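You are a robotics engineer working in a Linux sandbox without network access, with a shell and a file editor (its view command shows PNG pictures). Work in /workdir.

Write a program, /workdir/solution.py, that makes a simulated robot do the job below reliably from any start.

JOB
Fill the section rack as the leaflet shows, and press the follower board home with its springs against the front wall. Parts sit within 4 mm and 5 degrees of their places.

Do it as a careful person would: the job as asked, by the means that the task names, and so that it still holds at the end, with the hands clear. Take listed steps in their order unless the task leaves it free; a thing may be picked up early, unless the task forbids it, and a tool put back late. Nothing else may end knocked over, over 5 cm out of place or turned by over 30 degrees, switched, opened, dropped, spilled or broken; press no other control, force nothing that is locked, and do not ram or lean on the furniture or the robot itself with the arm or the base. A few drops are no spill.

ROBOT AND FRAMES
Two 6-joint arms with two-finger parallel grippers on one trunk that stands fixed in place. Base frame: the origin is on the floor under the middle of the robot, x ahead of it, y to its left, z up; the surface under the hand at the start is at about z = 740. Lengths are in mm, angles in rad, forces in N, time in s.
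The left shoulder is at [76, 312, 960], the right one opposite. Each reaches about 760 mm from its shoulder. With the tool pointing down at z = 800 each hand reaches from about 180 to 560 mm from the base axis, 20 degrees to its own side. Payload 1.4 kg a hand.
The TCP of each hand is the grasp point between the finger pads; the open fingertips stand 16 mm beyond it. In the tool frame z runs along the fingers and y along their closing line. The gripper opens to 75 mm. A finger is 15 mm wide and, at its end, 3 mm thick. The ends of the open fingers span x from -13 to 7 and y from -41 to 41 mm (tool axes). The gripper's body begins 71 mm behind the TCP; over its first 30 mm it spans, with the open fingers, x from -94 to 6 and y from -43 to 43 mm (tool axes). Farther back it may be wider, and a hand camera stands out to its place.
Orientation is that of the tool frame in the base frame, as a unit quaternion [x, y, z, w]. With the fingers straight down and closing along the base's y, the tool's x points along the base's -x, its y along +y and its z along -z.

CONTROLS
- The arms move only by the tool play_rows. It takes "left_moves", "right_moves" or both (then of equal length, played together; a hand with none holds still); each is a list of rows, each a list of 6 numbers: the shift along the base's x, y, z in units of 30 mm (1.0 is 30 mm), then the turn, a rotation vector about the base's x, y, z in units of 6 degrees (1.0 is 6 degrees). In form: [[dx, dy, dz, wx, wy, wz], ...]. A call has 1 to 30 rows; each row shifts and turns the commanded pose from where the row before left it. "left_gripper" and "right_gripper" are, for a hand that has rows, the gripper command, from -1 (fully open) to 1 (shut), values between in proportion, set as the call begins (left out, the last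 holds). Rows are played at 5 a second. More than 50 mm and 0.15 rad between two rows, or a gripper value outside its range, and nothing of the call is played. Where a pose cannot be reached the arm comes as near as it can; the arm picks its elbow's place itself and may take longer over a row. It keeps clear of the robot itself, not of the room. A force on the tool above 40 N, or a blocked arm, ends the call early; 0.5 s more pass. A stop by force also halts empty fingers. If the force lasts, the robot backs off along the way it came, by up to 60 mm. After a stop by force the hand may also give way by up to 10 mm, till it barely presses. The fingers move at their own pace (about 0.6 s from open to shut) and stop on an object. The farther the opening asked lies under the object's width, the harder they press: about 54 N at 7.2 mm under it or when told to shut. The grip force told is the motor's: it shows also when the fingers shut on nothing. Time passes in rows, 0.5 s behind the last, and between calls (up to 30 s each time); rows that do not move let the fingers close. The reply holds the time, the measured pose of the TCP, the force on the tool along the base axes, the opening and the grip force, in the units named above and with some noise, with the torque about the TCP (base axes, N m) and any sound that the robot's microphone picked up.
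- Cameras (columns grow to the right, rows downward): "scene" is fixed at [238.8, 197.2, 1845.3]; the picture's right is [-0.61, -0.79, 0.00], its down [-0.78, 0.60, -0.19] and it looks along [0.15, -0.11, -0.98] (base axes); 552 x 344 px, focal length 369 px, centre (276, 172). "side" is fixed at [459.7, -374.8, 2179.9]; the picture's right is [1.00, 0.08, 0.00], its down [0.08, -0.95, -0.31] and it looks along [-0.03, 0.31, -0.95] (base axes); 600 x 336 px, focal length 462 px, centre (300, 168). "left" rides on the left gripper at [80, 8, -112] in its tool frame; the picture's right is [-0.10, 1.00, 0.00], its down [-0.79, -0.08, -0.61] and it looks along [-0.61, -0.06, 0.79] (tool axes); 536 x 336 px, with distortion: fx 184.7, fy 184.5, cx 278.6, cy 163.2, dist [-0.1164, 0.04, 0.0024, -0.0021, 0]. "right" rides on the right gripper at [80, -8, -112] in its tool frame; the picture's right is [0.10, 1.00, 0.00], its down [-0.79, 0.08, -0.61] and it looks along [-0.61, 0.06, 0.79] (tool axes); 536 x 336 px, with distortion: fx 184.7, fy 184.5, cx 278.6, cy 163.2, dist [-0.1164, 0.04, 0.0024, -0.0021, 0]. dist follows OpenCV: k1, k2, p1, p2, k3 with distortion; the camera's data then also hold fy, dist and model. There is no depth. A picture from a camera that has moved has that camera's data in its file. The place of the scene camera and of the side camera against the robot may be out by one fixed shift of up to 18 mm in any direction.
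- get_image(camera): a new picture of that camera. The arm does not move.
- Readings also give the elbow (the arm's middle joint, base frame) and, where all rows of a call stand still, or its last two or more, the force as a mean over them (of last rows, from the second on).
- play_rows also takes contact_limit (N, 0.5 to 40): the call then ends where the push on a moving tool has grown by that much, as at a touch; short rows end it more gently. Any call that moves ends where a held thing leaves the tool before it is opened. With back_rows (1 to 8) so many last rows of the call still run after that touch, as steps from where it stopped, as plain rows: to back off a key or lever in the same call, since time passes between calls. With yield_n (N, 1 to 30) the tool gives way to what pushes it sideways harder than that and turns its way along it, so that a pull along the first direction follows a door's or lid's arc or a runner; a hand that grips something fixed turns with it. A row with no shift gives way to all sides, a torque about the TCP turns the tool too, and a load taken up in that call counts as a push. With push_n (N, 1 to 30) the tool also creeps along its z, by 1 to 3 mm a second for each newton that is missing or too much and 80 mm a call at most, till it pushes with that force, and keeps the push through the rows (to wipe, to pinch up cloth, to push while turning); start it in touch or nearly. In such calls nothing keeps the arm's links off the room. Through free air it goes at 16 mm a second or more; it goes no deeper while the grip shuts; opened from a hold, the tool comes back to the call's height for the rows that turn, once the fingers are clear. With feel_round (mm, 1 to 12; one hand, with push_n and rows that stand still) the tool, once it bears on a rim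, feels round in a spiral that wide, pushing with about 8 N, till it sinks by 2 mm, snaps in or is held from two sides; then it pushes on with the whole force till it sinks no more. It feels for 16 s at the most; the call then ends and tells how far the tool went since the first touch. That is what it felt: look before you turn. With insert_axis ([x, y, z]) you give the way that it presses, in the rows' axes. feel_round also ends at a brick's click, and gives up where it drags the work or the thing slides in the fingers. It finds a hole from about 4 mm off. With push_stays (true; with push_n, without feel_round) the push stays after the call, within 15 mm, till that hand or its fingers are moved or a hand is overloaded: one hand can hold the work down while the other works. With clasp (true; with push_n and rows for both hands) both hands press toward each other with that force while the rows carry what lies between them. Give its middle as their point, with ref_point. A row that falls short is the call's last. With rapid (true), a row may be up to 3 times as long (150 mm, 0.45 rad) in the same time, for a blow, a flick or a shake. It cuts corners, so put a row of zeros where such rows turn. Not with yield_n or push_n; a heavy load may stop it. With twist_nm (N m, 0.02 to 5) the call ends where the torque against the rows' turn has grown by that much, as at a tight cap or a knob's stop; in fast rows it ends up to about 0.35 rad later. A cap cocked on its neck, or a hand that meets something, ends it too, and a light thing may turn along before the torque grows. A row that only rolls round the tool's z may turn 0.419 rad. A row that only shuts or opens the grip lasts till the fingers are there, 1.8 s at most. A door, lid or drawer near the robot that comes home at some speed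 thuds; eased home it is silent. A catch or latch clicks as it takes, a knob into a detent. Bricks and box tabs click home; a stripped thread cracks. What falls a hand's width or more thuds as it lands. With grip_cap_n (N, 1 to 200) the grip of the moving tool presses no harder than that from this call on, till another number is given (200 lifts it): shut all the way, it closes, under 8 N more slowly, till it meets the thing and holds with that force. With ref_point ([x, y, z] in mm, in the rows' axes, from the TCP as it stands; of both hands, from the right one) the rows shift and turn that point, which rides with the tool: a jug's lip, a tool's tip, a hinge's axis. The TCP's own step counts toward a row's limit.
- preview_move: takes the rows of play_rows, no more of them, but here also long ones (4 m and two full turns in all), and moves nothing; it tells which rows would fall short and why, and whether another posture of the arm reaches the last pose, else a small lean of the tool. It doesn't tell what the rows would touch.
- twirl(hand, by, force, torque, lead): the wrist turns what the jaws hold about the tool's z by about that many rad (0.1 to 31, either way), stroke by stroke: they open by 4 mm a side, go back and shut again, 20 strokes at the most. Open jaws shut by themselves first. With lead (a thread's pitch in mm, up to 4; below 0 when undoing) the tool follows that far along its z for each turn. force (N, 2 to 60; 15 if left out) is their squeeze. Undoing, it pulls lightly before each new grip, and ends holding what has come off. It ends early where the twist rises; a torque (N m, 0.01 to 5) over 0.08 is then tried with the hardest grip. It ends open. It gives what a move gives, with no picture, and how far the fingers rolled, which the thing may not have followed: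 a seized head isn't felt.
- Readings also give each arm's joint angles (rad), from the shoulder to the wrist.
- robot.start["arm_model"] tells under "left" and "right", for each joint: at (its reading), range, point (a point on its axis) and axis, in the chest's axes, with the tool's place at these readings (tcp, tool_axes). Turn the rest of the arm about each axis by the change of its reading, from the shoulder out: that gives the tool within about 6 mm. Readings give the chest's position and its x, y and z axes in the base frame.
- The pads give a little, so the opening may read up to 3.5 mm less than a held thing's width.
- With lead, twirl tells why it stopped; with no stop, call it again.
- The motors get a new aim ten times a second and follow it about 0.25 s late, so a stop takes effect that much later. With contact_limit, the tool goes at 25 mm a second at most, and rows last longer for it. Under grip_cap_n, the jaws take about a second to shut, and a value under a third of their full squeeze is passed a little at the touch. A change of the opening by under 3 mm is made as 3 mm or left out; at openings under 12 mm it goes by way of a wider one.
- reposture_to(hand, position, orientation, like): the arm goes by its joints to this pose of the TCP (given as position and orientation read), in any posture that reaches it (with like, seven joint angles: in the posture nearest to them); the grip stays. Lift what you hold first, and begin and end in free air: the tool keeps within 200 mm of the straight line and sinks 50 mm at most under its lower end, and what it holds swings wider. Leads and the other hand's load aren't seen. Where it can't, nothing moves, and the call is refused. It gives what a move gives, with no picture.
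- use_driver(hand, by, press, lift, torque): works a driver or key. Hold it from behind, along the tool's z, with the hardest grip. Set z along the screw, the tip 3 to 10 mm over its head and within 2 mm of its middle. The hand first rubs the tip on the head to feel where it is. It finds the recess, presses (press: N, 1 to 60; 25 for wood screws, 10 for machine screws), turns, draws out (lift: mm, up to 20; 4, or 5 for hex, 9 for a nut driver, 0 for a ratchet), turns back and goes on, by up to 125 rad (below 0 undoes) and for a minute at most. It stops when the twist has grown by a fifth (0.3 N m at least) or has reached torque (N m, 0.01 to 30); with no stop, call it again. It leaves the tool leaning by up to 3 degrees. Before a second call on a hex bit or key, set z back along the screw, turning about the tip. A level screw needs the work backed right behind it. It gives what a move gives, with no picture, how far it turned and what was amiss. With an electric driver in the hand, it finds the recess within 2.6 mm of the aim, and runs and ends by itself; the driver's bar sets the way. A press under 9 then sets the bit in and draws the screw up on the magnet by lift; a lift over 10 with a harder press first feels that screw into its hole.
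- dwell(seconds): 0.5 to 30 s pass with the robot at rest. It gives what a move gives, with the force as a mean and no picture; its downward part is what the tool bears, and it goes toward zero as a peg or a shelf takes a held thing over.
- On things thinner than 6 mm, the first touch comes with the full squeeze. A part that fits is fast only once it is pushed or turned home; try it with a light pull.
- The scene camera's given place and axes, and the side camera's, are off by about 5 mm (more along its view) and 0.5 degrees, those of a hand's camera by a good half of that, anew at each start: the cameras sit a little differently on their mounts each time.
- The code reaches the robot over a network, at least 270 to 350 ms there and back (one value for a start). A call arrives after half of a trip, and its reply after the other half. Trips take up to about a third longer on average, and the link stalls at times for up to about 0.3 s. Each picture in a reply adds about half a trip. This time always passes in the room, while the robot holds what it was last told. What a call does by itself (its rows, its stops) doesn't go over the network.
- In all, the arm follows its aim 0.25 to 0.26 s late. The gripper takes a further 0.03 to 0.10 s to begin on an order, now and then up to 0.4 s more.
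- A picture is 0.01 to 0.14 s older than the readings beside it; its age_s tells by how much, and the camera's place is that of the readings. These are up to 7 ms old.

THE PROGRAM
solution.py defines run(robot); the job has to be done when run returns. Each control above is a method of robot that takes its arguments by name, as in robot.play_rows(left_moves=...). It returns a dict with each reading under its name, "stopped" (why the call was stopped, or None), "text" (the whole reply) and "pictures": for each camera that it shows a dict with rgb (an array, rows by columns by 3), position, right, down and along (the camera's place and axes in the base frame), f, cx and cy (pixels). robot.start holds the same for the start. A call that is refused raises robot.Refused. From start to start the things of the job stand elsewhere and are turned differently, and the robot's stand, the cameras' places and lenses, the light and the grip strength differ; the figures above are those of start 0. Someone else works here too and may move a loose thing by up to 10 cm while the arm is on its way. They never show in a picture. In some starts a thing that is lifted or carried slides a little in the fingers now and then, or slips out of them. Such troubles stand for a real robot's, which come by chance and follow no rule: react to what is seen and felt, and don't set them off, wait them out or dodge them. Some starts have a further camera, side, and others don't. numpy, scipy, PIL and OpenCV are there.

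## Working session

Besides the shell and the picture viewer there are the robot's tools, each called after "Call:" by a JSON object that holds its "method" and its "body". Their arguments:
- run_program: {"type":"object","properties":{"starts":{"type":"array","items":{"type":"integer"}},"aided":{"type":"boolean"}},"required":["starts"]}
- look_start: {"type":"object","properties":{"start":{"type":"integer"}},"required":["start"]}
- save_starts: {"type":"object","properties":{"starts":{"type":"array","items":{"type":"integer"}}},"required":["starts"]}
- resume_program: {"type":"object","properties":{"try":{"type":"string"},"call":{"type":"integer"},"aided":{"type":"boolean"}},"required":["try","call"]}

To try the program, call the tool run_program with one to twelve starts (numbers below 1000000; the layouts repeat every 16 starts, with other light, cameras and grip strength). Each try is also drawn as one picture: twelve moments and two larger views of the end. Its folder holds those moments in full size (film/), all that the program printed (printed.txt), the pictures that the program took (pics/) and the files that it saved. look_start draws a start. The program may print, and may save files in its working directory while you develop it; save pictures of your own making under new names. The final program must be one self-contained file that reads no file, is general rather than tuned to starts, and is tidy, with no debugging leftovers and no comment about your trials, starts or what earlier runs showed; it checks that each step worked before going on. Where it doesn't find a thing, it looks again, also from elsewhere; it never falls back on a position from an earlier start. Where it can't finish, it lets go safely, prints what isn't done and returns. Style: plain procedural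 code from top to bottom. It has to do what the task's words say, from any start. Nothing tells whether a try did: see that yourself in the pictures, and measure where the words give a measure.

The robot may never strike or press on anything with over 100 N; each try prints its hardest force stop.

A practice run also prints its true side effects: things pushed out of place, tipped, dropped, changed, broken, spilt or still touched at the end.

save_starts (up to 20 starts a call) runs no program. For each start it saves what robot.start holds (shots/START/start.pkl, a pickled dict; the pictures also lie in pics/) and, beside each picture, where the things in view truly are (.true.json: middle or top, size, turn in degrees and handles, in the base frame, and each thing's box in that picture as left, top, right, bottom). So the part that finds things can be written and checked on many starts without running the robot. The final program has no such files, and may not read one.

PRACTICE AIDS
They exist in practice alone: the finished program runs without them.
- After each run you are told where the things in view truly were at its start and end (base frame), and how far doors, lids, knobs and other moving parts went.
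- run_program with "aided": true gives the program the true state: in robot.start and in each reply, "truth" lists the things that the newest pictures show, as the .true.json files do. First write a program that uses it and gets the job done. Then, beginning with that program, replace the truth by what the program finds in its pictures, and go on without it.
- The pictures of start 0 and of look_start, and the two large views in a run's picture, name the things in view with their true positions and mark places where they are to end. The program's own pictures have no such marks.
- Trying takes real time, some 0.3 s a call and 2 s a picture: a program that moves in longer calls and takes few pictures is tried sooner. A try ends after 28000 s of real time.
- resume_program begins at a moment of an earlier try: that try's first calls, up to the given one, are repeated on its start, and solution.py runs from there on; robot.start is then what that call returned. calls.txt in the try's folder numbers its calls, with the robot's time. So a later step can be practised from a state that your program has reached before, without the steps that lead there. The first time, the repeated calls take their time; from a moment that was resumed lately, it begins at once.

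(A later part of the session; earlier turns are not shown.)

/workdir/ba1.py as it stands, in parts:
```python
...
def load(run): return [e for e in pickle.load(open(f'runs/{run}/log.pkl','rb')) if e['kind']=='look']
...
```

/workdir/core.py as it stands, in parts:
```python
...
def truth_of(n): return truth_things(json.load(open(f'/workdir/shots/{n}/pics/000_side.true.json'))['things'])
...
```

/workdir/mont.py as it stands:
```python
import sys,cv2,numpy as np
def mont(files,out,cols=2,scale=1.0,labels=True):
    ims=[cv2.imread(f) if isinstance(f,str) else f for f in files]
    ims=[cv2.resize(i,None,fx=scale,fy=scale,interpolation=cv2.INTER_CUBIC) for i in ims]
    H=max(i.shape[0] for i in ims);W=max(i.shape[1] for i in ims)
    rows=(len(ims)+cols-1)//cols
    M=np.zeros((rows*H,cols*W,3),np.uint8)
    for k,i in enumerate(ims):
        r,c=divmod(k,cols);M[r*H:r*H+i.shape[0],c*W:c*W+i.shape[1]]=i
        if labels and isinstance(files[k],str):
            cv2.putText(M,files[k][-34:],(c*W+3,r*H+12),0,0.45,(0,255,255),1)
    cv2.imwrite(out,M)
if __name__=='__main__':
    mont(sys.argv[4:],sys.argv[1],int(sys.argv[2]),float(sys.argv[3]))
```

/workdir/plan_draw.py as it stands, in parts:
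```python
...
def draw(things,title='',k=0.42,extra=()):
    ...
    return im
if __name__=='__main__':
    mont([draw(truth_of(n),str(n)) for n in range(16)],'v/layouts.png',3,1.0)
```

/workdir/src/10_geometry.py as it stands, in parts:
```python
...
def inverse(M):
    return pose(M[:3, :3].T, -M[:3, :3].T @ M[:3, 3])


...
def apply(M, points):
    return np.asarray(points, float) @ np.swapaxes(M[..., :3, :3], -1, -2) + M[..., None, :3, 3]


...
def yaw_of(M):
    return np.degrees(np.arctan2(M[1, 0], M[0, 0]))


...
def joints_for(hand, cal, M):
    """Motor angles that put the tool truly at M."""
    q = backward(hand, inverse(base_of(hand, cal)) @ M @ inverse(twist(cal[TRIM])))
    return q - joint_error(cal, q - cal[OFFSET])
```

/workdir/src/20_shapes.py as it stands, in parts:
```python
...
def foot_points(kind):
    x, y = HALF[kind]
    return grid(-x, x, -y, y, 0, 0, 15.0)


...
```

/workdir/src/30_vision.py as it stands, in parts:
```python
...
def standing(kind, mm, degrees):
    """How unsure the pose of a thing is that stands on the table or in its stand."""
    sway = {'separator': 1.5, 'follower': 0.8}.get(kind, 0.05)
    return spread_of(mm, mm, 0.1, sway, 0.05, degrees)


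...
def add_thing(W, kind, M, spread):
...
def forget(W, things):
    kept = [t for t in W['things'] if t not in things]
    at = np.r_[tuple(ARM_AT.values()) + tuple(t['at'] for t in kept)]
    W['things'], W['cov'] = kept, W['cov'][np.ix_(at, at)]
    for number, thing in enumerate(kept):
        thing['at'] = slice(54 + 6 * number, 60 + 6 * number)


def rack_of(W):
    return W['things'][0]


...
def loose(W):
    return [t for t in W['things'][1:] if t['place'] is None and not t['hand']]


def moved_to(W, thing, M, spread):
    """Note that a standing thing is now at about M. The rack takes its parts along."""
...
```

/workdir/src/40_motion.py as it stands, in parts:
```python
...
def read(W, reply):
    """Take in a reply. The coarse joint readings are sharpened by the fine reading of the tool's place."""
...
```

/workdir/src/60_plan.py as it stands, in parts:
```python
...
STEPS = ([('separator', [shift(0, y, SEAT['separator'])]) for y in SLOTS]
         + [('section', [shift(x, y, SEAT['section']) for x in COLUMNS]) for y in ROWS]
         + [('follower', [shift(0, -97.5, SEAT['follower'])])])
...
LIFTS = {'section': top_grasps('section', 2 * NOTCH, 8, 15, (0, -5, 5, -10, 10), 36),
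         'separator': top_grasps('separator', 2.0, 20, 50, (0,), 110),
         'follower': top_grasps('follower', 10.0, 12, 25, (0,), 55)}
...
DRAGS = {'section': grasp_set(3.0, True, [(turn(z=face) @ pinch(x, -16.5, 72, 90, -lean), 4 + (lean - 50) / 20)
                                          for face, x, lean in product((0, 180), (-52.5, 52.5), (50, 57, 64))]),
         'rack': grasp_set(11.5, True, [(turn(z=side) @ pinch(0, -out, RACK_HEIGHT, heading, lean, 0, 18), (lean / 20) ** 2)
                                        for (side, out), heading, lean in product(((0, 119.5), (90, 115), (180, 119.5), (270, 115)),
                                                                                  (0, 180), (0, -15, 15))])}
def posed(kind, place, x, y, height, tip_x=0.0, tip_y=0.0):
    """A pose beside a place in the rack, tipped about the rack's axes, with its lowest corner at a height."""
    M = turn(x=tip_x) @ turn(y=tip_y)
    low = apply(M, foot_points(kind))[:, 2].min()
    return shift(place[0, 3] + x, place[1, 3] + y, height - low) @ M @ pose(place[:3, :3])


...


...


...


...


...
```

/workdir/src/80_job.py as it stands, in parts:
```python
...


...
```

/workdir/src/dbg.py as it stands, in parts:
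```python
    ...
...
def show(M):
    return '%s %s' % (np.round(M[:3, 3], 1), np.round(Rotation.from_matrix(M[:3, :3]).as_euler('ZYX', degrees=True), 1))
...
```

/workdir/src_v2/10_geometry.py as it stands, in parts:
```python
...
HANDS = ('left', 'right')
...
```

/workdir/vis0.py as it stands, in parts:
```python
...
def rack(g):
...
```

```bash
def open_places(W, places):
    return [M for M in places if not any(np.allclose(M[:3, 3], t['place'][:3, 3]) for t in placed(W))]


# ---------------------------------------------------------------- choosing what to do
# A way is a thing, a hand, a grasp and a goal, with a cost that grows as the arm loses its sureness.

def strain(W, hand, tools, bent):
    """The cost of being near a joint's end, or of an elbow bent by less than so many degrees, at the worst of the poses."""
    q = joints_for(hand, W['cal'][hand], np.array(tools))
    spare, elbow = np.degrees(slack(q).min(0)), np.degrees(q[..., 2].min(0))
    return np.where(spare > 2.5, 0.6 * np.maximum(0, 9 - spare) + (np.maximum(0, bent - elbow) / 8) ** 2, np.inf)


def picking(W, hand, tools):
    return strain(W, hand, [tools, tools @ shift(z=-40), shift(z=25) @ tools], 48)


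def placing(W, rack, hand, kind, place, grasps):
    poses = [place, arrival(rack, hand, kind, place), posed(kind, place, 0, 0, SEPARATOR_TOP)]
    poses += [posed(kind, place, 0, 0, SEPARATOR_TOP, 7)] * (kind == 'section')
    return strain(W, hand, [rack @ M @ grasps for M in poses], 62)


def spins(kind, places):
    return [place @ turn(z=angle) for place in places for angle in ((0,) if kind == 'follower' else (0, 180))]


def solids_but(W, thing):
    return [(t['kind'], t['pose']) for t in W['things'] if t is not thing and not t['hand']]


def best_of(costs, count):
    return [k for k in np.argsort(costs)[:count] if np.isfinite(costs[k])]


def has_room(W, way, M):
    """Whether the open hand can come down to its grasp on the thing at M, and leave it again."""
    at = M @ way['grasp']
    tools = np.array([at, at @ shift(z=-20), at @ shift(z=-40), shift(z=30) @ at @ shift(z=-40)])
    return clearance(apply(tools, hand_points(way['width'] + 16)), solids_but(W, way['thing'])).min() > 2


def release_height(W, thing, place, grasp, opening):
    """The lowest height in the rack at which the fingers have room to let go of a part, or None."""
    heights = np.arange(place[2, 3], 30)
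    tools = np.array([rack_of(W)['pose'] @ posed(thing['kind'], place, 0, 0, height) @ grasp for height in heights])
    fits = clearance(apply(tools, hand_points(opening)), solids_but(W, thing)) > 1
    return heights[fits.argmax()] if fits.any() else None


def ways_in(W, rack, things, places, count):
    """The cheapest ways to bring one of the things to one of the places."""
    kind, ways = things[0]['kind'], []
    grasps = LIFTS[kind]
    for hand in HANDS:
        picks = [grasps['costs'] + picking(W, hand, thing['pose'] @ grasps['poses']) for thing in things]
        for place in spins(kind, places):
            put = placing(W, rack, hand, kind, place, grasps['poses'])
            for thing, pick in zip(things, picks):
                ways += [{'cost': pick[k] + put[k], 'thing': thing, 'hand': hand, 'grasp': grasps['poses'][k],
                          'width': grasps['width'], 'goal': place} for k in best_of(pick + put, count)]
    return sorted(ways, key=lambda way: way['cost'])


def best_way_in(W, things, places):
    for way in ways_in(W, rack_of(W)['pose'], things, places, 12):
        if (has_room(W, way, way['thing']['pose'])
                and release_height(W, way['thing'], way['goal'], way['grasp'], way['width'] + 4) is not None):
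            return way
    return None


def easiest_hold(W, rack, kind, places, hands=HANDS):
    """The (cost, hand, grasp) that suits one of the places best, wherever the part may come from."""
    grasps = LIFTS[kind]
    holds = [(grasps['costs'] + placing(W, rack, hand, kind, place, grasps['poses']), hand) for hand in hands for place in places]
    costs, hand = min(holds, key=lambda hold: hold[0].min())
    return costs.min(), hand, grasps['poses'][costs.argmin()]


def free_spots(W, thing, keep_out):
    """Poses on the known part of the table where a thing stands well clear of everything else."""
    low, high = W['table']
    spots = np.array([shift(*p) for p in grid(low[0], high[0], low[1], high[1], TABLE, TABLE)])
    spots = (spots[:, None] @ about(2, np.radians(yaw_of(thing['pose']) + np.arange(0, 360, 15)))).reshape(-1, 4, 4)
    feet = apply(spots, foot_points(thing['kind']))
    free = ((feet[..., :2] > low) & (feet[..., :2] < high)).all((1, 2))
    for (kind, M), margin in [(solid, 22) for solid in solids_but(W, thing) + keep_out] + [(stand, 50) for stand in W['stands']]:
        free[free] = gap(feet[free], kind, M) > margin
    return spots[free]


def can_slide(W, way):
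    """Whether nothing stands in the straight way of a dragged thing and its hand."""
    thing = way['thing']
    points = np.r_[thing_points(thing['kind']), apply(way['grasp'], hand_points(way['width']))]
    path = shift(z=10) @ between(thing['pose'], way['goal'], 15)
    return clearance(apply(path, points), solids_but(W, thing)).min() > 4


def best_move(W, things, keep_out, next_hold=None):
    """The cheapest way to stand one of the things on a free spot, from which a hand can take it with a next grasp."""
    ways = []
    for thing in things:
        spots = free_spots(W, thing, keep_out)
        toll = np.linalg.norm(spots[:, :3, 3] - thing['pose'][:3, 3], axis=1) / 150 + (1 - spots[:, :3, 0] @ thing['pose'][:3, 0])
        if next_hold:
            toll = toll + 2 * picking(W, next_hold[0], spots @ next_hold[1])
        spots, toll = spots[best_of(toll, 1500)], toll[best_of(toll, 1500)]
        for hand, grasps in product(HANDS, [sets[thing['kind']] for sets in (LIFTS, DRAGS) if thing['kind'] in sets]):
            pick = grasps['costs'] + picking(W, hand, thing['pose'] @ grasps['poses'])
            for k in best_of(pick, 8):
                at = spots @ grasps['poses'][k]
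                costs = pick[k] + toll + strain(W, hand, [at, shift(z=25 if grasps['drags'] else 130) @ at], 48)
                ways += [{'cost': costs[n], 'thing': thing, 'hand': hand, 'grasp': grasps['poses'][k], 'width': grasps['width'],
                          'drags': grasps['drags'], 'goal': spots[n]} for n in best_of(costs, 25)]
    for way in sorted(ways, key=lambda way: way['cost'])[:400]:
        if has_room(W, way, way['thing']['pose']) and has_room(W, way, way['goal']) and (not way['drags'] or can_slide(W, way)):
            return way
    return None


def in_the_way(W, goal):
    """The ground that the rack sweeps on its way to a goal, and the loose things on it."""
    swept = [('rack', M) for M in between(rack_of(W)['pose'], goal, 20)]
    return swept, [t for t in loose(W) if min(gap(apply(t['pose'], foot_points(t['kind'])), *solid) for solid in swept) < 7]


def rack_cost(W, rack):
    """What it costs to fill the open places with the rack at a pose."""
    costs = []
    for kind, places in STEPS:
        things = [t for t in loose(W) if t['kind'] == kind]
        for place in open_places(W, places) if things else []:
            left, right = (min(easiest_hold(W, rack, kind, [place], [hand])[0], 20) for hand in HANDS)
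            if kind == 'section':
                costs.append(0.9 * min(left, right) + 0.1 * max(left, right))
            else:
                ways = ways_in(W, rack, things, [place], 1)
                costs.append(ways[0]['cost'] if ways else min(left, right) + (5 if kind == 'follower' else 30))
    return max(costs, default=0) + 0.25 * sum(costs)


def best_rack_move(W):
    """The way to drag the rack that pays best, or None if it may stay. Sections may be in that way."""
    rack, grasps = rack_of(W), DRAGS['rack']
    best, least = None, rack_cost(W, rack['pose']) - 1.5
    for dx, dy in product(range(0, -161, -20), range(-60, 61, 20)):
        goal = shift(dx, dy) @ rack['pose']
        blockers = in_the_way(W, goal)[1]
        toll = np.hypot(dx, dy) / 60 + 1.5 * len(blockers)
        if (toll > least or apply(goal, foot_points('rack'))[:, 0].min() < W['table'][0][0] - 30
                or any(t['kind'] != 'section' for t in blockers)):
            continue
        cost = toll + rack_cost(W, goal)
        if cost < least:
            best, least = goal, cost
    ways = []
    for hand in HANDS if best is not None else []:
        costs = grasps['costs'] + sum(picking(W, hand, M @ grasps['poses']) for M in (rack['pose'], best))
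        # a pull from the front keeps the rack straight
        costs += (rack['pose'] @ grasps['poses'])[:, 0, 3] / 50
        ways += [{'cost': costs[k], 'thing': rack, 'hand': hand, 'grasp': grasps['poses'][k], 'width': grasps['width'],
                  'drags': True, 'goal': best} for k in best_of(costs, 10)]
    return min((way for way in ways if has_room(W, way, rack['pose'])), key=lambda way: way['cost'], default=None)
EOF
sed -i 's/^import cv2$/from itertools import product\n\nimport cv2/' src/10_geometry.py
cat > src/65_handle.py <<'EOF'


# ---------------------------------------------------------------- looking and holding

PINCH = shift(z=8)


def look(W, hands, *wanted):
    """Take pictures into the estimate; they must show the wanted things. Any of these may have slid or swung."""
    views = [snap(W, hand) for hand in hands]
    # separators in their stand are too easily taken for one another
    things = [t for t in W['things'] if t in wanted or t['kind'] != 'separator' or t not in loose(W)]
    for doubt, tries in ((1, len(hands)), (4, 12)):
        moved_to(W, rack_of(W), rack_of(W)['pose'], doubt * spread_of(1, 1, 0, 0, 0, 0.3))
        for thing in wanted:
            if thing['hand']:
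                unsettle(W, [thing], PINCH, doubt * spread_of(0.5, 0.1, 0.5, 0.3, 3 if len(hands) > 1 else 1, 0.3))
            elif thing in loose(W):
                unsettle(W, [thing], thing['pose'], doubt * spread_of(2.5, 2.5, 0, 0, 0, 1.5))
        update(W, views, things, tries)
        if all(is_seen(thing, 0.58) for thing in wanted):
            return
    for thing in wanted:
        need(is_seen(thing), f"the {thing['kind']} is not where it should be")


def is_gripping(W, hand, width):
    return max(0.45, width - 6) < W['opening'][hand] < width + 2.5


def grab(W, way):
    """Find the thing from close by and shut the fingers on it."""
    hand, thing, grasp = way['hand'], way['thing'], way['grasp']
    travel(W, hand, thing['pose'] @ grasp @ shift(z=-40), CEILING - 30 * (grasp[2, 2] > -0.7))
    set_grip(W, hand, way['width'] + 18)
    look(W, [hand], thing)
    settle(W, hand, thing['pose'] @ grasp @ shift(z=-25), 3)
    settle(W, hand, thing['pose'] @ grasp, 1.3)
    set_grip(W, hand, 0)
    need(is_gripping(W, hand, way['width']), f"the fingers have missed the {thing['kind']}")


def pick(W, way):
    hand, thing = way['hand'], way['thing']
    grab(W, way)
    # the fingers centre a thing and turn it square to them, but a section can rock on its thin rail
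    rail = thing['kind'] == 'section'
    off = untwist(inverse(tool_of(W, hand)) @ thing['pose'] @ way['grasp'] @ PINCH) - untwist(PINCH)
    thing['hand'], thing['home'] = hand, thing['pose']
    put_at(W, thing, PINCH @ twist(off * [1, 0, 1, rail, 1, 0]) @ inverse(way['grasp'] @ PINCH),
           spread_of(1.5, 0.5, 1.5, 2 if rail else 0.5, 1.5, 0.5), PINCH)
    go_through(W, hand, [shift(z=25) @ tool_of(W, hand)])
    need(is_gripping(W, hand, way['width']), f"the {thing['kind']} has slipped out")
    look(W, [hand], thing)


def let_go(W, hand, opening, M, spread):
    """Open the fingers and note that the held thing stands at about M."""
    thing = held_by(W, hand)
    follow(W, hand, [W['joints'][hand]])
    set_grip(W, hand, opening)
    thing['hand'] = None
    put_at(W, thing, M, spread)


def back_off(W, hand):
    go_through(W, hand, [tool_of(W, hand) @ shift(z=-40)])


def marks_of(thing):
    """Marks on the tool by which a held thing is steered: the ends of its foot and a point above."""
    x = HALF[thing['kind']][0]
    return apply(thing['pose'], [(x, 0, 0), (-x, 0, 0), (0, 0, 40)])


def set_down(W, thing, spot):
    """Stand the held thing on a spot of the table."""
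    hand, kind = thing['hand'], thing['kind']
    travel(W, hand, shift(z=CEILING + 12 - spot[2, 3]) @ spot @ inverse(thing['pose']))
    look(W, [hand], thing)
    settle(W, hand, shift(z=CEILING + 5 - spot[2, 3]) @ spot @ inverse(thing['pose']), 3, marks_of(thing))
    settle(W, hand, shift(z=8) @ spot @ inverse(thing['pose']), 1.5, marks_of(thing))
    follow(W, hand, [nodded(W, hand, W['joints'][hand], mm) for mm in (3, 6, 9, 12, 14)])
    let_go(W, hand, LIFTS[kind]['width'] + 16, upright(pose_of(W, thing), spot[2, 3]), standing(kind, 2, 1))
    back_off(W, hand)
    look(W, [hand], thing)


def drag(W, way):
    """Slide a thing over the table to its goal."""
    hand, thing = way['hand'], way['thing']
    grab(W, way)
    hold = inverse(thing['pose']) @ tool_of(W, hand)
    go_through(W, hand, [shift(z=2) @ M @ hold for M in (thing['pose'], way['goal'])] + [way['goal'] @ hold], 6)
    follow(W, hand, [W['joints'][hand]])
    set_grip(W, hand, way['width'] + 18)
    moved_to(W, thing, upright(tool_of(W, hand) @ inverse(hold), TABLE), standing(thing['kind'], 3, 2))
    back_off(W, hand)
    look(W, [hand], thing)


def make_room(W, way, goal):
    """Take the idle hand out of the way between a thing and its goal."""
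    ends = [shift(z=up) @ M @ way['grasp'] for M, up in ((way['thing']['pose'], 0), (way['thing']['pose'], 140), (goal, 0))]
    watch(W, other(way['hand']), [M for A, B in zip(ends, ends[1:]) for M in between(A, B, 40)])


def move(W, way):
    """Bring a thing to another spot of the table."""
    make_room(W, way, shift(z=140 * (not way['drags'])) @ way['goal'])
    if way['drags']:
        drag(W, way)
    else:
        pick(W, way)
        set_down(W, way['thing'], way['goal'])


def nodded(W, hand, q, mm):
    """Motor angles with the shoulder alone lowered so that the tool sinks by so much."""
    reach = np.linalg.norm((forward(hand, q)[:3, 3] - shoulder(hand))[:2]) - 20
    return q + [0, mm / reach, 0, 0, 0, 0]
EOF
cat > src/70_insert.py <<'EOF'


# ---------------------------------------------------------------- putting parts into the rack

def tool_for(W, thing, M):
    """The tool's pose that has its held thing at M in the rack's frame."""
    return rack_of(W)['pose'] @ M @ inverse(thing['pose'])


def in_rack(W, thing):
    return inverse(rack_of(W)['pose']) @ pose_of(W, thing)


def foot_heights(W, thing):
    return apply(in_rack(W, thing), foot_points(thing['kind']))[:, 2]


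def lead(W, thing, *poses, step=2.5):
    """Lead a held thing through poses in the rack's frame."""
    go_through(W, thing['hand'], [tool_for(W, thing, M) for M in poses], step)


def line_up(W, thing, M, above, within):
    """Look and correct until the shoulder alone can bring the held thing down to M."""
    hand = thing['hand']
    for _ in range(3):
        q = joints_for(hand, W['cal'][hand], tool_for(W, thing, M))
        goal = true_tool(hand, W['cal'][hand], nodded(W, hand, q, -above))
        need(slack(q) > 0, f"the {thing['kind']} cannot be brought to its place as it is held")
        error = error_to(W, hand, goal, marks_of(thing))
        settle(W, hand, goal, within, marks_of(thing))
        if error < 5:
            break
        look(W, HANDS, rack_of(W), thing)


def dip(W, thing, height):
    """Sink the held thing's lowest corner to a height in the rack. One joint alone keeps its line best."""
    hand, way = thing['hand'], foot_heights(W, thing).min() - height
    follow(W, hand, [nodded(W, hand, W['joints'][hand], way * k / 4) for k in range(1, 5)])


def seen_heights(W, thing):
    look(W, HANDS, rack_of(W), thing)
    return foot_heights(W, thing)


def enter_separator(W, thing, place, stray):
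    """One corner goes into its slot first, then the other. Returns whether both are in."""
    s, rim = low_end(rack_of(W)['pose'], thing['hand'], place), RACK_HEIGHT
    line_up(W, thing, posed('separator', place, -0.9 * s, stray, rim - 0.5, 0, 4 * s), 4.5, 0.8)
    dip(W, thing, rim - 10)
    if seen_heights(W, thing).min() > rim - 2.5:
        return False
    line_up(W, thing, posed('separator', place, 0.1 * s, stray, rim - 10.4, 0, 2.5 * s), 4.5, 0.8)
    dip(W, thing, rim - 20)
    return seen_heights(W, thing).max() < rim - 2.5


def enter_rim(W, thing, place, y):
    """One end goes in first and feels for the side wall, then the other end follows. Returns whether both are in."""
    kind, s, rim = thing['kind'], low_end(rack_of(W)['pose'], thing['hand'], place), RACK_HEIGHT
    line_up(W, thing, posed(kind, place, -3 * s, y, rim, 0, TIP[kind] * s), 5, 1.3)
    dip(W, thing, rim - 6)
    lead(W, thing, posed(kind, place, 2 * s, y, rim - 7, 0, TIP[kind] * s), posed(kind, place, 1.5 * s, y, rim - 10))
    return seen_heights(W, thing).max() < rim - 4


def enter_section(W, thing, place, stray):
    """Below the rim, the front edge drops behind its separator and pushes it on. Returns whether it is in its cell."""
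    s, top, front = np.sign(place[0, 3]), SEPARATOR_TOP, place[1, 3] < SLOTS[2]
    if not enter_rim(W, thing, place, (-5 if front else -1.5) + stray):
        return False
    if front:
        steps = [(-5, top - 8), (1.5, top - 16)]
    else:
        steps = [(2.5 + stray, top + 2, 7), (2.5 + stray, top - 6, 7), (-2, top - 6, 7), (-2, top - 10, 3), (-1, top - 16)]
    lead(W, thing, *[posed('section', place, s, *step) for step in steps])
    return seen_heights(W, thing).max() < top - 5


def enter_follower(W, thing, place, stray):
    return enter_rim(W, thing, place, stray - 3)


ENTER = {'separator': enter_separator, 'section': enter_section, 'follower': enter_follower}


def insert(W, thing, place):
    """Bring the held part into the rack, lower it as far as the fingers have room, and let it go."""
    hand, kind = thing['hand'], thing['kind']
    above = tool_for(W, thing, arrival(rack_of(W)['pose'], hand, kind, place))
    travel(W, hand, above)
    watch(W, other(hand), list(between(above, tool_for(W, thing, place), 40)) + [above])
    look(W, HANDS, rack_of(W), thing)
    for stray in (0, 0, -0.7, 0.7, -1.2, 1.2):
        if ENTER[kind](W, thing, place, stray):
            break
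        lead(W, thing, shift(z=RACK_HEIGHT + 6 - foot_heights(W, thing).min()) @ in_rack(W, thing), step=5)
    else:
        raise Trouble(f'the {kind} does not go in')
    opening = LIFTS[kind]['width'] + (4 if kind == 'section' else 10)
    height = release_height(W, thing, place, inverse(thing['pose']), opening) or 30
    first = min(92, foot_heights(W, thing).min() - 5)
    lead(W, thing, posed(kind, place, 0, 0, first), posed(kind, place, 0, 0, height + 8), step=8)
    lead(W, thing, posed(kind, place, 0, 0, height - 4 * (height == place[2, 3])))
    let_go(W, hand, opening, rack_of(W)['pose'] @ place, spread_of(1.5, 1, 4, 0.7, 0.5, 0.5))
    thing['place'] = place
    go_through(W, hand, [shift(z=45) @ tool_of(W, hand)], 6)
    look(W, HANDS, rack_of(W), thing)
EOF
cat > src/80_job.py <<'EOF'


# ---------------------------------------------------------------- the job

# The left camera's places and what it looks at; the right one's are their mirror images.
LOOKOUTS = (((220, 380, 1100), (420, 400, 800)), ((170, 300, 1090), (290, 150, 790)), ((230, 200, 1110), (430, 20, 830)),
            ((330, 280, 1060), (450, 20, 830)), ((330, 480, 1060), (460, 280, 800)), ((230, 520, 1070), (430, 500, 800)),
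            ((340, 170, 1050), (560, 220, 800)), ((300, 240, 1060), (450, 430, 790)), ((210, 150, 1070), (310, 330, 790)))


def survey(W, stray):
    """Views of the whole table by the free hands, from places that stray from the lookouts by up to so much."""
    views = []
    for hand in HANDS:
        park(W, hand)
    for hand in HANDS:
        if not held_by(W, hand):
            set_grip(W, hand, 75)
            for lookout in LOOKOUTS:
                eye, target = (np.array(lookout) + W['random'].uniform(-stray, stray, (2, 3)) * [1, 1, 0]) * [1, SIDE[hand], 1]
                if is_in_reach(W, hand, aim(W, hand, eye, target)):
                    travel(W, hand, aim(W, hand, eye, target), CEILING + 32)
                    views.append(snap(W, hand))
            park(W, hand)
    return views


def take_stock(W):
    """Find the rack and, if both hands are free, the loose parts."""
    views = []
    for stray in (0, 30, 45):
        views += survey(W, stray)
        found = find_rack_again(W, views) if W['things'] else find_rack(W, views)
        if found and (any(held_by(W, hand) for hand in HANDS) or find_parts(W, views)):
            break
    need(found, 'the rack is not to be found')
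    if 'table' not in W:
        feet = np.concatenate([apply(t['pose'], foot_points(t['kind']))[:, :2] for t in W['things']])
        W['table'] = feet.min(0), np.minimum(feet.max(0), (rack_of(W)['pose'][0, 3] + 90, np.inf))
        W['stands'] = [(t['kind'], t['pose']) for t in loose(W) if t['kind'] != 'section']


def bring_rack_near(W):
    """Drag the rack to where the arms are sure of its far places; sections in its way are moved aside first."""
    for _ in range(6):
        way = best_rack_move(W)
        if way is None:
            return
        swept, blockers = in_the_way(W, way['goal'])
        if blockers:
            way = best_move(W, blockers, swept)
            need(way, 'there is no room to bring the rack nearer')
        move(W, way)


def fetch(W, kind, places):
    """Pick up a part for one of the places. Where none can be held well for them, one is first stood elsewhere."""
    things = [t for t in loose(W) if t['kind'] == kind]
    need(things, f'a {kind} is missing')
    least, *hold = easiest_hold(W, rack_of(W)['pose'], kind, places)
    way = best_way_in(W, things, places)
    for _ in range(2 * (kind != 'separator')):
        if way and way['cost'] < least + 5:
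            break
        aside = best_move(W, things, [], hold)
        if aside:
            move(W, aside)
            way = best_way_in(W, things, places)
    need(way, f'no {kind} can be brought to its place')
    make_room(W, way, rack_of(W)['pose'] @ arrival(rack_of(W)['pose'], way['hand'], kind, way['goal']))
    pick(W, way)
    return way['thing'], way['goal']


def fill_rack(W):
    for kind, places in STEPS:
        while open_places(W, places):
            insert(W, *fetch(W, kind, open_places(W, places)))


def run(robot):
    W = new_world(robot)
    take_stock(W)
    bring_rack_near(W)
    fill_rack(W)
    for hand in HANDS:
        park(W, hand)
EOF
cat > src/dbg.py <<'EOF'

# ---- development helpers
import pickle, copy, time, builtins, os, traceback
np.set_printoptions(suppress=True, linewidth=200, precision=2)
LOG = []
KINDS = {'section rack': 'rack', 'comb section': 'section', 'separator': 'separator', 'sprung follower board': 'follower'}
OFFLINE = os.environ.get('OFFLINE') == '1'
if not OFFLINE:
    OUT = open('out.txt', 'w', buffering=1)
    def say(*a, **k): builtins.print(*a, file=OUT, **k)
    def print(*a, **k): say('PRINT', *a); builtins.print(*a, **k)
else:
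    say = builtins.print
def freeze(W):
    return copy.deepcopy({k: v for k, v in W.items() if k not in ('robot', 'reading', 'views')})
def save_log():
    pickle.dump(LOG, open('log.pkl', 'wb'))
def truth_things(truth):
    out = []
    for t in truth:
        if t['name'] in KINDS and abs(t['centre'][1]) < 650:
            M = shift(t['centre'][0], t['centre'][1], t['foot_top_z'][0]) @ turn(z=t['yaw'])
            if KINDS[t['name']] == 'follower': M = M @ shift(y=5.6)
            out.append((KINDS[t['name']], M))
    return out
def overlay(W, view, k=2):
    im = np.clip(view['rgb'][..., ::-1] * (220 / np.percentile(view['rgb'], 97)), 0, 255).astype(np.uint8)
    im = cv2.resize(im, None, fx=k, fy=k, interpolation=cv2.INTER_CUBIC)
    if not W['things']: return im
    uv, n, style, J, owner, edge = edge_points(W, view, W['things'], np.zeros(len(W['cov'])))
    for u, o in zip((uv + .5) * k - .5, owner):
        cv2.circle(im, (int(round(u[0])), int(round(u[1]))), 1, (0, 0, 255) if W['things'][o]['hand'] else (0, 200, 0), -1)
    return im
def show(M):
    return '%s %s' % (np.round(M[:3, 3], 1), np.round(Rotation.from_matrix(M[:3, :3]).as_euler('ZYX', degrees=True), 1))
def showv(M):
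    v = untwist(M); return '%s %s' % (np.round(v[:3], 1), np.round(np.degrees(v[3:]), 1))
def showcal(W, h):
    c = W['cal'][h]; return '%s dq %s sag %s base %s mount %s %s' % (h[0], np.degrees(c[OFFSET]).round(1), np.degrees(c[SAG]).round(1), c[BASE].round(1), c[MOUNT][:3].round(1), np.degrees(c[MOUNT][3:]).round(1))
def centre_of(W, t): return apply(pose_of(W, t), [[0, 0, HEIGHT[t['kind']] / 2]])[0]
def truth_rel(W, t):
    T = W.get('truth')
    try:
        r = [x for x in T if x['name'] == 'section rack'][0]
        c = centre_of(W, t); x = min((x for x in T if KINDS.get(x['name']) == t['kind']), key=lambda x: np.linalg.norm(np.subtract(x['centre'], c)))
    except Exception: return ''
    R = shift(*r['centre'][:2], TABLE) @ turn(z=r['yaw'])
    return 'T %s tilt %s foot %.0f R %.0f %.0f %.0f' % (apply(inverse(R), [x['centre']])[0].round(1), x['tilt'], x['foot_top_z'][0] - TABLE, *r['centre'][:2], r['yaw'])
def est_rel(W, t):
    M = in_rack(W, t); z = foot_heights(W, t)
    N = M @ turn(z=180 * (M[0, 0] < 0))
    return 'c %s z %.1f..%.1f rot %s' % (apply(M, [[0, 0, HEIGHT[t['kind']] / 2]])[0].round(1), z.min(), z.max(), np.degrees(untwist(N)[3:]).round(1))
def save_state(W, name):
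    pickle.dump(freeze(W), open(name + '.pkl', 'wb')); say('STATE', name, 't', W['reading']['t'], 'calls', CALLS[0])
def load_state(robot, f):
    W = pickle.load(open(f, 'rb')); W['robot'] = Counted(robot); read(W, robot.start); return W
CALLS = [0]; NPIC = [0]; VIEWS = []; NSTATE = [0]
class Counted:
    def __init__(s, r): s.r = r; s.start = r.start; s.Refused = r.Refused
    def __getattr__(s, n):
        f = getattr(s.r, n)
        def g(*a, **k):
            CALLS[0] += 1
            r = f(*a, **k)
            if n == 'get_image': s.truth = r.get('truth') or []
            elif r.get('stopped') or 'microphone' in r['text'] or 'sound' in r['text'].lower(): say('  !!', n, r.get('stopped'), [l for l in r['text'].split('\n') if 'ound' in l or 'micro' in l or 'reach' in l])
            return r
        return g
def wrap(name):
    def deco(f):
        inner = globals()[name]
        globals()[name] = lambda *a, **k: f(inner, *a, **k)
    return deco
def caller(): return [f.name for f in traceback.extract_stack() if f.name not in ('<lambda>', '_', 'caller', 'seen_heights')][-1]
if not OFFLINE:
    @wrap('new_world')
    def _(f, robot):
        W = f(robot); W['robot'] = Counted(robot); return W
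    @wrap('snap')
    def _(f, W, hand):
        v = f(W, hand); VIEWS.append(v)
        W['truth'] = (W.get('truth', []) if len(VIEWS) > 1 else []) + W['robot'].truth
        return v
    @wrap('look')
    def _(f, W, hands, *wanted):
        VIEWS.clear(); before = freeze(W); NPIC[0] += 1; who = caller()
        try: f(W, hands, *wanted)
        finally:
            LOG.append(dict(kind='look', n=NPIC[0], before=before, wanted=[W['things'].index(t) for t in wanted], views=[{k: x for k, x in v.items() if k not in ('image', 'slopes')} for v in VIEWS], truth=W.get('truth')))
            pickle.dump(LOG.pop(), open('look_%03d.pkl' % NPIC[0], 'wb'))
            cv2.imwrite('ov_%03d.jpg' % NPIC[0], np.vstack([overlay(W, v) for v in VIEWS]))
            t = wanted[-1]
            say('  %3d %-9s %s' % (NPIC[0], who[:9], '/'.join('%d' % (100 * t['seen'][1]) + '(%d)' % t['seen'][0] * (t['seen'][0] < 30) for t in wanted)), est_rel(W, t) if t['kind'] != 'rack' else show(t['pose']), truth_rel(W, t))
    @wrap('take_stock')
    def _(f, W):
        VIEWS.clear(); before = freeze(W); NSTATE[0] += 1
        try: f(W)
        finally:
            pickle.dump((before, [{k: x for k, x in v.items() if k not in ('image', 'slopes')} for v in VIEWS], W.get('truth')), open('stock_%d.pkl' % NSTATE[0], 'wb'))
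            say('stock', len(VIEWS), 'views', ' '.join('%s(%.0f,%.0f,%.0f)' % (t['kind'][:3], *t['pose'][:2, 3], yaw_of(t['pose'])) for t in W['things'] if t['place'] is None))
            for h in HANDS: say('  ', showcal(W, h))
        save_state(W, 's%d' % NSTATE[0])
    @wrap('grab')
    def _(f, W, way):
        t = way['thing']
        say('--', t['kind'], W['things'].index(t), 'at', t['pose'][:2, 3].round(), way['hand'], 'cost %.1f' % way['cost'], 'G', show(way['grasp']), '->', way['goal'][:2, 3].round(), round(yaw_of(way['goal'])), 't', W['reading']['t'])
        try: f(W, way)
        finally: say('      grip', W['opening'][way['hand']])
    @wrap('fetch')
    def _(f, W, *a):
        NSTATE[0] += 1; save_state(W, 's%d' % NSTATE[0]); return f(W, *a)
    @wrap('let_go')
    def _(f, W, hand, *a):
        say('      let go', est_rel(W, held_by(W, hand)), 'F', W['reading'][hand + '_wrist_force']); f(W, hand, *a)
    @wrap('line_up')
    def _(f, W, t, M, *a):
        f(W, t, M, *a); say('      lined    ', est_rel(W, t), 'q3 %.0f' % np.degrees(W['joints'][t['hand']][2]))
    @wrap('need')
    def _(f, c, why):
        if not c: say('TROUBLE', why, 'in', '>'.join(x.name for x in traceback.extract_stack() if x.name not in ('<lambda>', '_') and x.name in globals()))
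        f(c, why)
EOF
cat > core.py <<'EOF'
import glob,os; os.environ["OFFLINE"]="1"
for _f in sorted(glob.glob('/workdir/src/[0-9]*.py'))+['/workdir/src/dbg.py']:
    exec(compile(open(_f).read(),_f,'exec'),globals())
from mont import mont
import json,sys
class FakeRobot:
    def __init__(s,start): s.start=start
def start_of(n): return pickle.load(open(f'/workdir/shots/{n}/start.pkl','rb'))
def truth_of(n): return truth_things(json.load(open(f'/workdir/shots/{n}/pics/000_side.true.json'))['things'])
def rundir(run): return sorted(glob.glob('/workdir/runs/%s'%run))[-1]
def look_of(run,n):
    """world, views, wanted and truth of a logged look"""
    e=pickle.load(open(rundir(run)+'/look_%03d.pkl'%n,'rb')); W=e['before']; W['truth']=e['truth']
    return W,[dict(v,image=smoothed(v['rgb'])) for v in e['views']],[W['things'][k] for k in e['wanted']]
def stock_of(run,n=1):
    W,views,T=pickle.load(open(rundir(run)+'/stock_%d.pkl'%n,'rb'))
    return W,[dict(v,image=smoothed(v['rgb'])) for v in views],T
def state_of(run,n): return pickle.load(open(rundir(run)+'/s%d.pkl'%n,'rb'))
def rectify(W,v,M,x0,x1,y0,y1,k):
    xs,ys=np.meshgrid(np.arange(x0,x1,1/k),np.arange(y1,y0,-1/k))
    P=apply(inverse(eye_of(W,v))@M,np.c_[xs.ravel(),ys.ravel(),0*xs.ravel()])
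    uv=project(v,P)[0].reshape(xs.shape+(2,)).astype(np.float32)
    return cv2.remap(v['rgb'][...,::-1],uv[...,0],uv[...,1],cv2.INTER_CUBIC)
def survey_of(n):
    W,views,T=pickle.load(open(glob.glob('/workdir/runs/01[78]_start%d/survey.pkl'%n)[0],'rb'))
    for v in views: v['image']=smoothed(v['rgb'])
    return W,views,truth_things(T)
EOF
cat > t30.py <<'EOF'
from core import *
_ss=spring_sign
def spring_sign2(W,v,M):
    r=_ss(W,v,M); SS.append(round(r,2)); return r
import core; core.spring_sign=spring_sign2
for n in map(int,sys.argv[1:]):
    SS=[]
    W,views,T=survey_of(n); t0=time.time()
    ok=find_rack(W,views); ok2=find_parts(W,views)
    G=T[0][1]@inverse(W['things'][0]['pose'])
    s=''
    for t in W['things'][1:]:
        X=min((X for k,X in T if k==t['kind']),key=lambda X:np.linalg.norm((X-G@t['pose'])[:2,3]))
        d=inverse(X)@G@t['pose']; y=yaw_of(d)
        s+=' %s%.0f/%.0f'%(t['kind'][2],np.linalg.norm(d[:2,3]),y if t['kind']=='follower' else (y+90)%180-90)
    print(n,ok,ok2,'%.0fs'%(time.time()-t0),'yaw %.1f'%yaw_of(G),s,SS,flush=True)
    pickle.dump(freeze(W),open('v/W%d.pkl'%n,'wb'))
EOF
export OMP_NUM_THREADS=1; (python3 t30.py 48 49 50 51 52 53 54 55 > v/a.txt 2>&1 &  python3 t30.py 56 57 58 59 60 61 62 63 > v/b.txt 2>&1; wait); cat v/a.txt v/b.txt
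```

```text
48 True True 18s yaw 0.4  c1/0 c2/-0 c2/0 c11/-6 c1/-0 c3/0 c1/1 c1/1 l2/0 p4/0 p3/0 p3/0 [np.float32(-0.13), np.float32(0.21)]
49 True True 17s yaw -0.6  c2/-1 c1/-0 c1/-0 c1/0 c1/-0 c1/-0 c3/-1 c1/-0 l2/-0 p2/-1 p2/-1 p3/-1 [np.float32(-0.19), np.float32(0.3)]
50 True True 18s yaw 0.4  c1/1 c1/0 c1/-0 c1/1 c2/-1 c1/0 c2/1 c1/-0 l1/-0 p3/0 p4/0 p3/0 [np.float32(0.12), np.float32(-0.18)]
51 True True 18s yaw -0.4  c2/-1 c1/-0 c2/-0 c2/0 c3/-0 c1/0 c2/-1 c2/1 l3/-0 p4/-0 p3/-0 p1/-0 [np.float32(-0.18), np.float32(0.26)]
52 True False 16s yaw 0.3  c1/0 c1/-0 c1/-0 c1/0 c1/-0 c2/0 c1/0 c1/0 l2/-0 p7/0 p2/0 [np.float32(0.29), np.float32(-0.19)]
53 True True 16s yaw -0.1  c1/-0 c1/-0 c0/0 c0/0 c1/0 c6/0 c1/-0 c0/0 l1/0 p2/-0 p3/-0 p3/-0 [np.float32(-0.18), np.float32(0.26)]
54 True False 16s yaw 0.4  c1/1 c1/1 c1/0 c2/1 c1/1 c2/0 c2/1 c1/-0 l2/0 [np.float32(-0.18), np.float32(0.22)]
55 True True 18s yaw 0.4  c0/-0 c1/-0 c0/0 c1/1 c0/0 c1/0 c0/-0 c2/-0 l1/0 p3/0 p3/0 p3/0 [np.float32(-0.19), np.float32(0.29)]
56 True True 17s yaw 0.2  c1/0 c1/0 c0/0 c2/0 c1/0 c1/0 c2/0 c2/-0 l1/0 p3/0 p4/0 p3/0 [np.float32(-0.18), np.float32(0.16)]
57 True True 17s yaw 0.0  c2/-0 c1/-0 c1/0 c2/-0 c2/-0 c1/0 c1/-0 c3/-0 l3/-0 p4/0 p5/0 p4/0 [np.float32(-0.18), np.float32(0.24)]
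58 True True 17s yaw -0.5  c1/0 c1/-0 c3/-0 c3/-0 c3/-1 c4/-1 c2/-1 c2/-0 l2/-0 p4/-0 p4/-0 p3/-0 [np.float32(-0.19), np.float32(0.23)]
59 True True 18s yaw 0.4  c2/-0 c3/0 c1/0 c2/0 c3/0 c2/-0 c2/-1 c0/-0 l3/0 p1/0 p6/0 p1/0 [np.float32(-0.19), np.float32(0.24)]
60 True True 17s yaw -0.5  c1/-1 c1/-0 c1/0 c1/-1 c2/-0 c1/-0 c3/1 c0/-1 l1/-0 p3/-0 p4/-0 p4/-0 [np.float32(-0.16), np.float32(0.24)]
61 True True 16s yaw 0.0  c3/1 c0/0 c1/1 c3/1 c1/0 c3/0 c4/1 c2/-0 l2/0 p4/0 p6/0 p8/0 [np.float32(-0.18), np.float32(0.21)]
62 True True 18s yaw 0.3  c2/-1 c2/0 c2/-0 c2/0 c2/-0 c1/-1 c2/0 c1/0 l2/-0 p2/0 p2/0 p3/0 [np.float32(0.17), np.float32(-0.15)]
63 True True 17s yaw -0.6  c3/0 c2/-1 c3/0 c2/-1 c1/0 c4/-1 c3/1 c1/-1 l3/-0 p2/-1 p9/-1 p3/-1 [np.float32(-0.2), np.float32(0.27)]
```

```bash
cd /workdir; cat > t31.py <<'EOF'
import core
from core import *
from plan_draw import draw
def world(n):
    W=pickle.load(open('v/W%d.pkl'%(48+n),'rb'))
    forget(W,W['things'])
    for k,M in truth_of(n): add_thing(W,k,M,standing(k,1,1))
    feet = np.concatenate([apply(t['pose'], foot_points(t['kind']))[:, :2] for t in W['things']])
    W['table'] = feet.min(0), np.minimum(feet.max(0), (rack_of(W)['pose'][0, 3] + 90, np.inf))
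    W['stands'] = [(t['kind'], t['pose']) for t in loose(W) if t['kind'] != 'section']
    return W
S=[];EX=[]
def fmove(W,way):
    t=way['thing']; S.append('[%s %s%d %s %.1f (%.0f,%.0f)>(%.0f,%.0f,%.0f)]'%('drag' if way['drags'] else 'move',t['kind'][:3],W['things'].index(t),way['hand'][0],way['cost'],*t['pose'][:2,3],*way['goal'][:2,3],yaw_of(inverse(t['pose'])@way['goal'])))
    moved_to(W,t,way['goal'],np.zeros(6)); EX.append((t['kind'],way['goal']))
def fpick(W,way):
    t=way['thing']; q=joints_for(way['hand'],W['cal'][way['hand']],rack_of(W)['pose']@posed(t['kind'],way['goal'],0,0,110)@way['grasp'])
    h=release_height(W,t,way['goal'],way['grasp'],way['width']+4)
    S.append('%s%d:%.1f/%.0f/h%.0f'%(way['hand'][0],W['things'].index(t),way['cost'],np.degrees(q[2]),h-way['goal'][2,3]))
def finsert(W,t,place):
    t['place']=place; t['pose']=rack_of(W)['pose']@place
core.move,core.pick,core.insert,core.make_room=fmove,fpick,finsert,lambda *a:0
if __name__=='__main__':
  for n in map(int,sys.argv[1:]):
    S.clear();EX.clear(); W=world(n); t0=time.time()
    try: bring_rack_near(W); t1=time.time(); fill_rack(W)
    except Trouble as e: S.append('TROUBLE %s'%e)
    print(n,'%.0fs+%.0fs'%(t1-t0,time.time()-t1),' '.join(S),flush=True)
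    cv2.imwrite('v/plan%02d.png'%n,draw(truth_of(n),str(n),extra=EX))
EOF
export OMP_NUM_THREADS=1; (python3 t31.py 0 1 2 3 4 5 6 7 > v/a.txt 2>&1 &  python3 t31.py 8 9 10 11 12 13 14 15 > v/b.txt 2>&1; wait); cat v/a.txt v/b.txt
```

```text
0 7s+1s [move sec11 r 0.9 (306,-75)>(316,-195,15)] [drag rac0 l 7.7 (501,31)>(361,11,0)] l1:0.0/80/h0 l2:0.0/68/h0 l3:0.2/62/h0 l6:0.0/92/h7 l8:0.2/75/h8 l10:0.0/86/h1 l11:1.0/83/h3 r7:0.2/72/h2 r9:1.8/76/h4 l4:1.0/89/h0 [drag sec5 r 4.9 (648,-176)>(532,-176,30)] r5:1.2/77/h3 TROUBLE no follower can be brought to its place
1 7s+1s [move sec11 r 0.9 (298,-12)>(300,-145,-0)] [drag rac0 l 7.3 (486,77)>(366,57,0)] l1:0.3/66/h0 l2:0.0/68/h0 l3:0.0/82/h0 l6:0.2/71/h6 r7:1.8/59/h12 l8:0.2/74/h2 r9:0.8/58/h3 l10:0.0/85/h1 r11:0.4/67/h2 l4:0.3/97/h1 r5:2.3/100/h2 r12:0.2/65/h16
2 3s+1s [drag rac0 l 7.3 (481,37)>(381,17,-0)] l1:1.7/62/h0 l2:0.3/61/h0 l3:0.0/74/h0 r7:0.9/62/h11 l6:1.0/61/h7 r9:0.3/60/h2 l8:0.4/73/h0 r11:0.0/66/h1 l10:0.3/74/h2 l4:1.0/109/h0 r5:2.2/109/h3 r12:0.0/64/h16
3 3s+1s [drag rac0 r 6.6 (448,-11)>(328,-11,0)] l1:0.3/63/h0 l2:0.0/61/h0 l3:0.0/72/h0 r7:0.2/74/h6 l6:0.4/64/h9 r9:0.0/72/h1 l8:0.2/72/h2 r11:0.0/83/h1 l10:0.0/78/h1 r5:0.3/90/h2 l4:0.9/105/h2 r12:0.0/89/h15
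4 4s+1s [drag rac0 l 6.4 (440,129)>(300,109,0)] l1:0.0/83/h0 l2:0.0/95/h0 l3:0.0/104/h0 l6:0.0/92/h6 l8:0.7/77/h11 l10:0.0/105/h0 l11:0.4/84/h2 r7:0.2/63/h2 l4:0.3/109/h2 r9:0.0/65/h1 r5:2.0/78/h3 r12:0.3/63/h14
5 1s+1s l1:0.2/62/h0 l2:0.0/68/h0 l3:0.0/81/h0 l4:0.4/79/h5 r5:1.6/59/h12 l6:0.0/67/h1 r7:0.6/62/h3 l8:0.0/82/h1 r11:0.2/66/h2 l10:0.0/92/h1 r9:0.0/73/h1 r12:0.2/70/h16
6 3s+1s [drag rac0 l 5.6 (401,150)>(321,110,-0)] l1:0.0/77/h0 l2:0.0/90/h0 l3:0.0/100/h0 l6:0.0/89/h6 l8:0.9/76/h11 l10:0.0/102/h0 l9:0.6/84/h3 l11:0.0/102/h1 l4:0.4/91/h2 r7:0.2/69/h2 r5:2.2/77/h3 r12:0.4/65/h16
7 6s+1s [move sec11 r 0.7 (232,-74)>(235,-176,-0)] [drag rac0 l 6.6 (451,54)>(311,34,0)] l1:0.0/66/h0 l2:0.0/76/h0 l3:0.0/87/h0 l4:0.3/72/h10 r7:0.4/62/h9 l6:0.0/80/h1 r9:0.2/71/h2 l8:0.0/88/h1 r11:0.0/77/h1 l10:0.0/98/h1 r5:1.4/92/h1 r12:0.0/74/h16
8 3s+1s [drag rac0 l 5.9 (406,-10)>(306,-50,-0)] l1:0.8/63/h0 l2:0.2/60/h0 l3:0.0/69/h0 r7:0.0/108/h7 r9:0.0/92/h7 r5:0.0/108/h1 r11:0.2/86/h2 l4:0.0/71/h1 l6:1.5/75/h3 l8:0.0/78/h1 l10:0.9/77/h2 r12:0.7/65/h17
9 4s+1s [drag rac0 l 7.7 (506,78)>(366,118,0)] l1:0.4/72/h0 l3:0.0/81/h0 l2:0.0/97/h0 l6:0.5/75/h8 l8:0.8/72/h7 l4:0.3/89/h2 l10:0.6/86/h0 l11:0.2/93/h2 r7:0.6/62/h3 r9:0.4/64/h2 r5:4.5/74/h2 r12:0.8/63/h13
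10 2s+1s [drag rac0 l 6.4 (441,-26)>(401,-46,-0)] l1:2.1/63/h0 l2:0.8/60/h0 l3:0.3/61/h0 r5:0.8/63/h7 l4:2.2/57/h12 r7:0.2/72/h0 l6:0.9/61/h3 r9:0.2/76/h2 l8:0.4/63/h2 r11:0.0/84/h1 l10:0.0/64/h1 r12:0.0/85/h16
11 11s+1s [move sec10 l 0.6 (245,196)>(250,291,-0)] [move sec11 r 0.8 (215,-8)>(230,-126,0)] [drag rac0 l 6.7 (453,83)>(293,83,0)] l1:0.0/80/h0 l2:0.0/92/h0 l3:0.0/101/h0 l6:0.0/81/h7 r7:0.7/60/h9 l8:0.0/91/h1 r9:0.2/61/h2 l10:0.0/101/h1 r11:0.0/68/h1 l4:0.3/115/h2 r5:1.0/100/h3 r12:0.0/64/h16
12 6s+2s [move sec11 r 0.6 (313,-241)>(345,-276,30)] [drag rac0 r 7.5 (495,-64)>(395,-64,-0)] l1:1.9/56/h0 l2:0.8/59/h0 l3:0.4/58/h0 r11:1.0/67/h4 l6:1.9/57/h12 r7:0.3/79/h1 l8:0.9/61/h3 r9:0.3/90/h0 l10:0.4/62/h2 [drag sec4 l 4.7 (624,190)>(525,161,-0)] l4:0.1/61/h1 [drag sec5 r 4.9 (639,-283)>(525,-276,-30)] r5:0.2/104/h0 r12:0.3/92/h16
13 2s+1s [drag rac0 l 6.2 (431,11)>(331,-9,0)] l1:0.3/65/h0 l2:0.0/65/h0 l3:0.0/70/h0 l4:0.4/64/h9 r5:0.5/76/h5 l6:0.0/68/h1 r7:0.3/73/h2 l8:0.0/75/h1 r9:0.0/80/h1 l10:0.0/85/h1 r11:0.0/91/h1 r12:0.0/85/h16
14 2s+1s [drag rac0 l 5.6 (400,-49)>(320,-29,-0)] l1:0.3/61/h0 l2:0.0/62/h0 l3:0.0/68/h0 r5:0.3/65/h8 l4:0.5/62/h10 l6:0.0/65/h1 r7:0.0/76/h1 l8:0.0/73/h1 r9:0.0/84/h1 l10:0.0/83/h1 r11:0.0/93/h1 r12:0.0/85/h15
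15 3s+5s [drag rac0 l 7.3 (485,102)>(425,102,0)] l1:2.5/62/h0 l3:0.2/66/h0 l2:0.2/83/h0 l6:1.5/63/h10 l8:2.9/68/h4 l10:0.3/71/h2 l11:0.9/74/h0 r9:1.3/60/h4 [drag sec4 l 5.2 (685,230)>(519,311,-0)] l4:0.0/83/h0 r7:2.5/79/h2 TROUBLE no section can be brought to its place
```

```bash
cd /workdir; python3 - <<'EOF'
s=open('src/60_plan.py').read()
s=s.replace("return max(costs, default=0) + 0.25 * sum(costs)","return max(costs, default=0) + 0.1 * sum(costs)")
s=s.replace("toll = np.hypot(dx, dy) / 60 + 1.5 * len(blockers)","toll = np.hypot(dx, dy) / 35 + 1.5 * len(blockers)")
s=s.replace("rack_cost(W, rack['pose']) - 1.5","rack_cost(W, rack['pose']) - 1")
s=s.replace("apply(goal, foot_points('rack'))[:, 0].min() < W['table'][0][0] - 30","apply(goal, foot_points('rack'))[:, 0].min() < max(W['table'][0][0] - 30, 215)")
open('src/60_plan.py','w').write(s)
EOF
cat > t32.py <<'EOF'
from t31 import *
for n in (0,15):
    W=world(n); S.clear()
    try: bring_rack_near(W); fill_rack(W)
    except Trouble as e: pass
    print(S)
    for kind,places in STEPS:
        places=open_places(W,places)
        if places: break
    things=[t for t in loose(W) if t['kind']==kind]
    least,*hold=easiest_hold(W,rack_of(W)['pose'],kind,places); print(least,hold[0],show(hold[1]))
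    t=things[0]; print(show(t['pose']))
    sp=free_spots(W,t,[]); c=picking(W,hold[0],sp@hold[1]); print(len(sp),np.isfinite(c).sum())
    for sets in (LIFTS,DRAGS):
        if kind in sets:
            for h in HANDS:
                g=sets[kind]; p=picking(W,h,t['pose']@g['poses']); print(h,np.sort(p)[:5])
    print(best_move(W,things,[],hold))
EOF
python3 t32.py
```

```text
['[move sec11 r 1.0 (306,-75)>(296,-215,-0)]', '[drag rac0 l 7.7 (501,31)>(401,11,0)]', 'l1:0.0/67/h0', 'l2:0.1/60/h0', 'l3:0.5/64/h0', 'l6:0.0/82/h7', 'l8:0.7/76/h9', 'l10:0.2/81/h2', 'l11:1.4/79/h3', 'r7:0.2/61/h2', 'l9:2.2/74/h3', 'l4:3.4/90/h0', '[drag sec5 r 4.8 (648,-176)>(532,-195,15)]', 'r5:1.9/75/h3']
0.16143822672277378 right [ -0.7   0.  110.4] [180.  10. 180.]
[ 475.  -309.6  748. ] [-180.    0.    0.]
636 89
left [inf inf inf inf inf]
right [0. 0. 0. 0. 0.]
None
['[drag rac0 l 7.3 (485,102)>(425,102,0)]', 'l1:2.5/62/h0', 'l3:0.2/66/h0', 'l2:0.2/83/h0', 'l6:1.5/63/h10', 'l8:2.9/68/h4', 'l10:0.3/71/h2', 'l11:0.9/74/h0', 'r9:1.3/60/h4', '[drag sec4 l 5.2 (685,230)>(519,311,-0)]', 'l4:0.0/83/h0', 'r7:2.5/79/h2']
0.0 left [  0.    0.  114.5] [180.   0. 180.]
[ 675. -135.  740.] [-89.   0.   0.]
1054 202
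left [inf inf inf inf inf]
right [inf inf inf inf inf]
left [inf inf inf inf inf]
right [0. 0. 0. 0. 0.]
None
```

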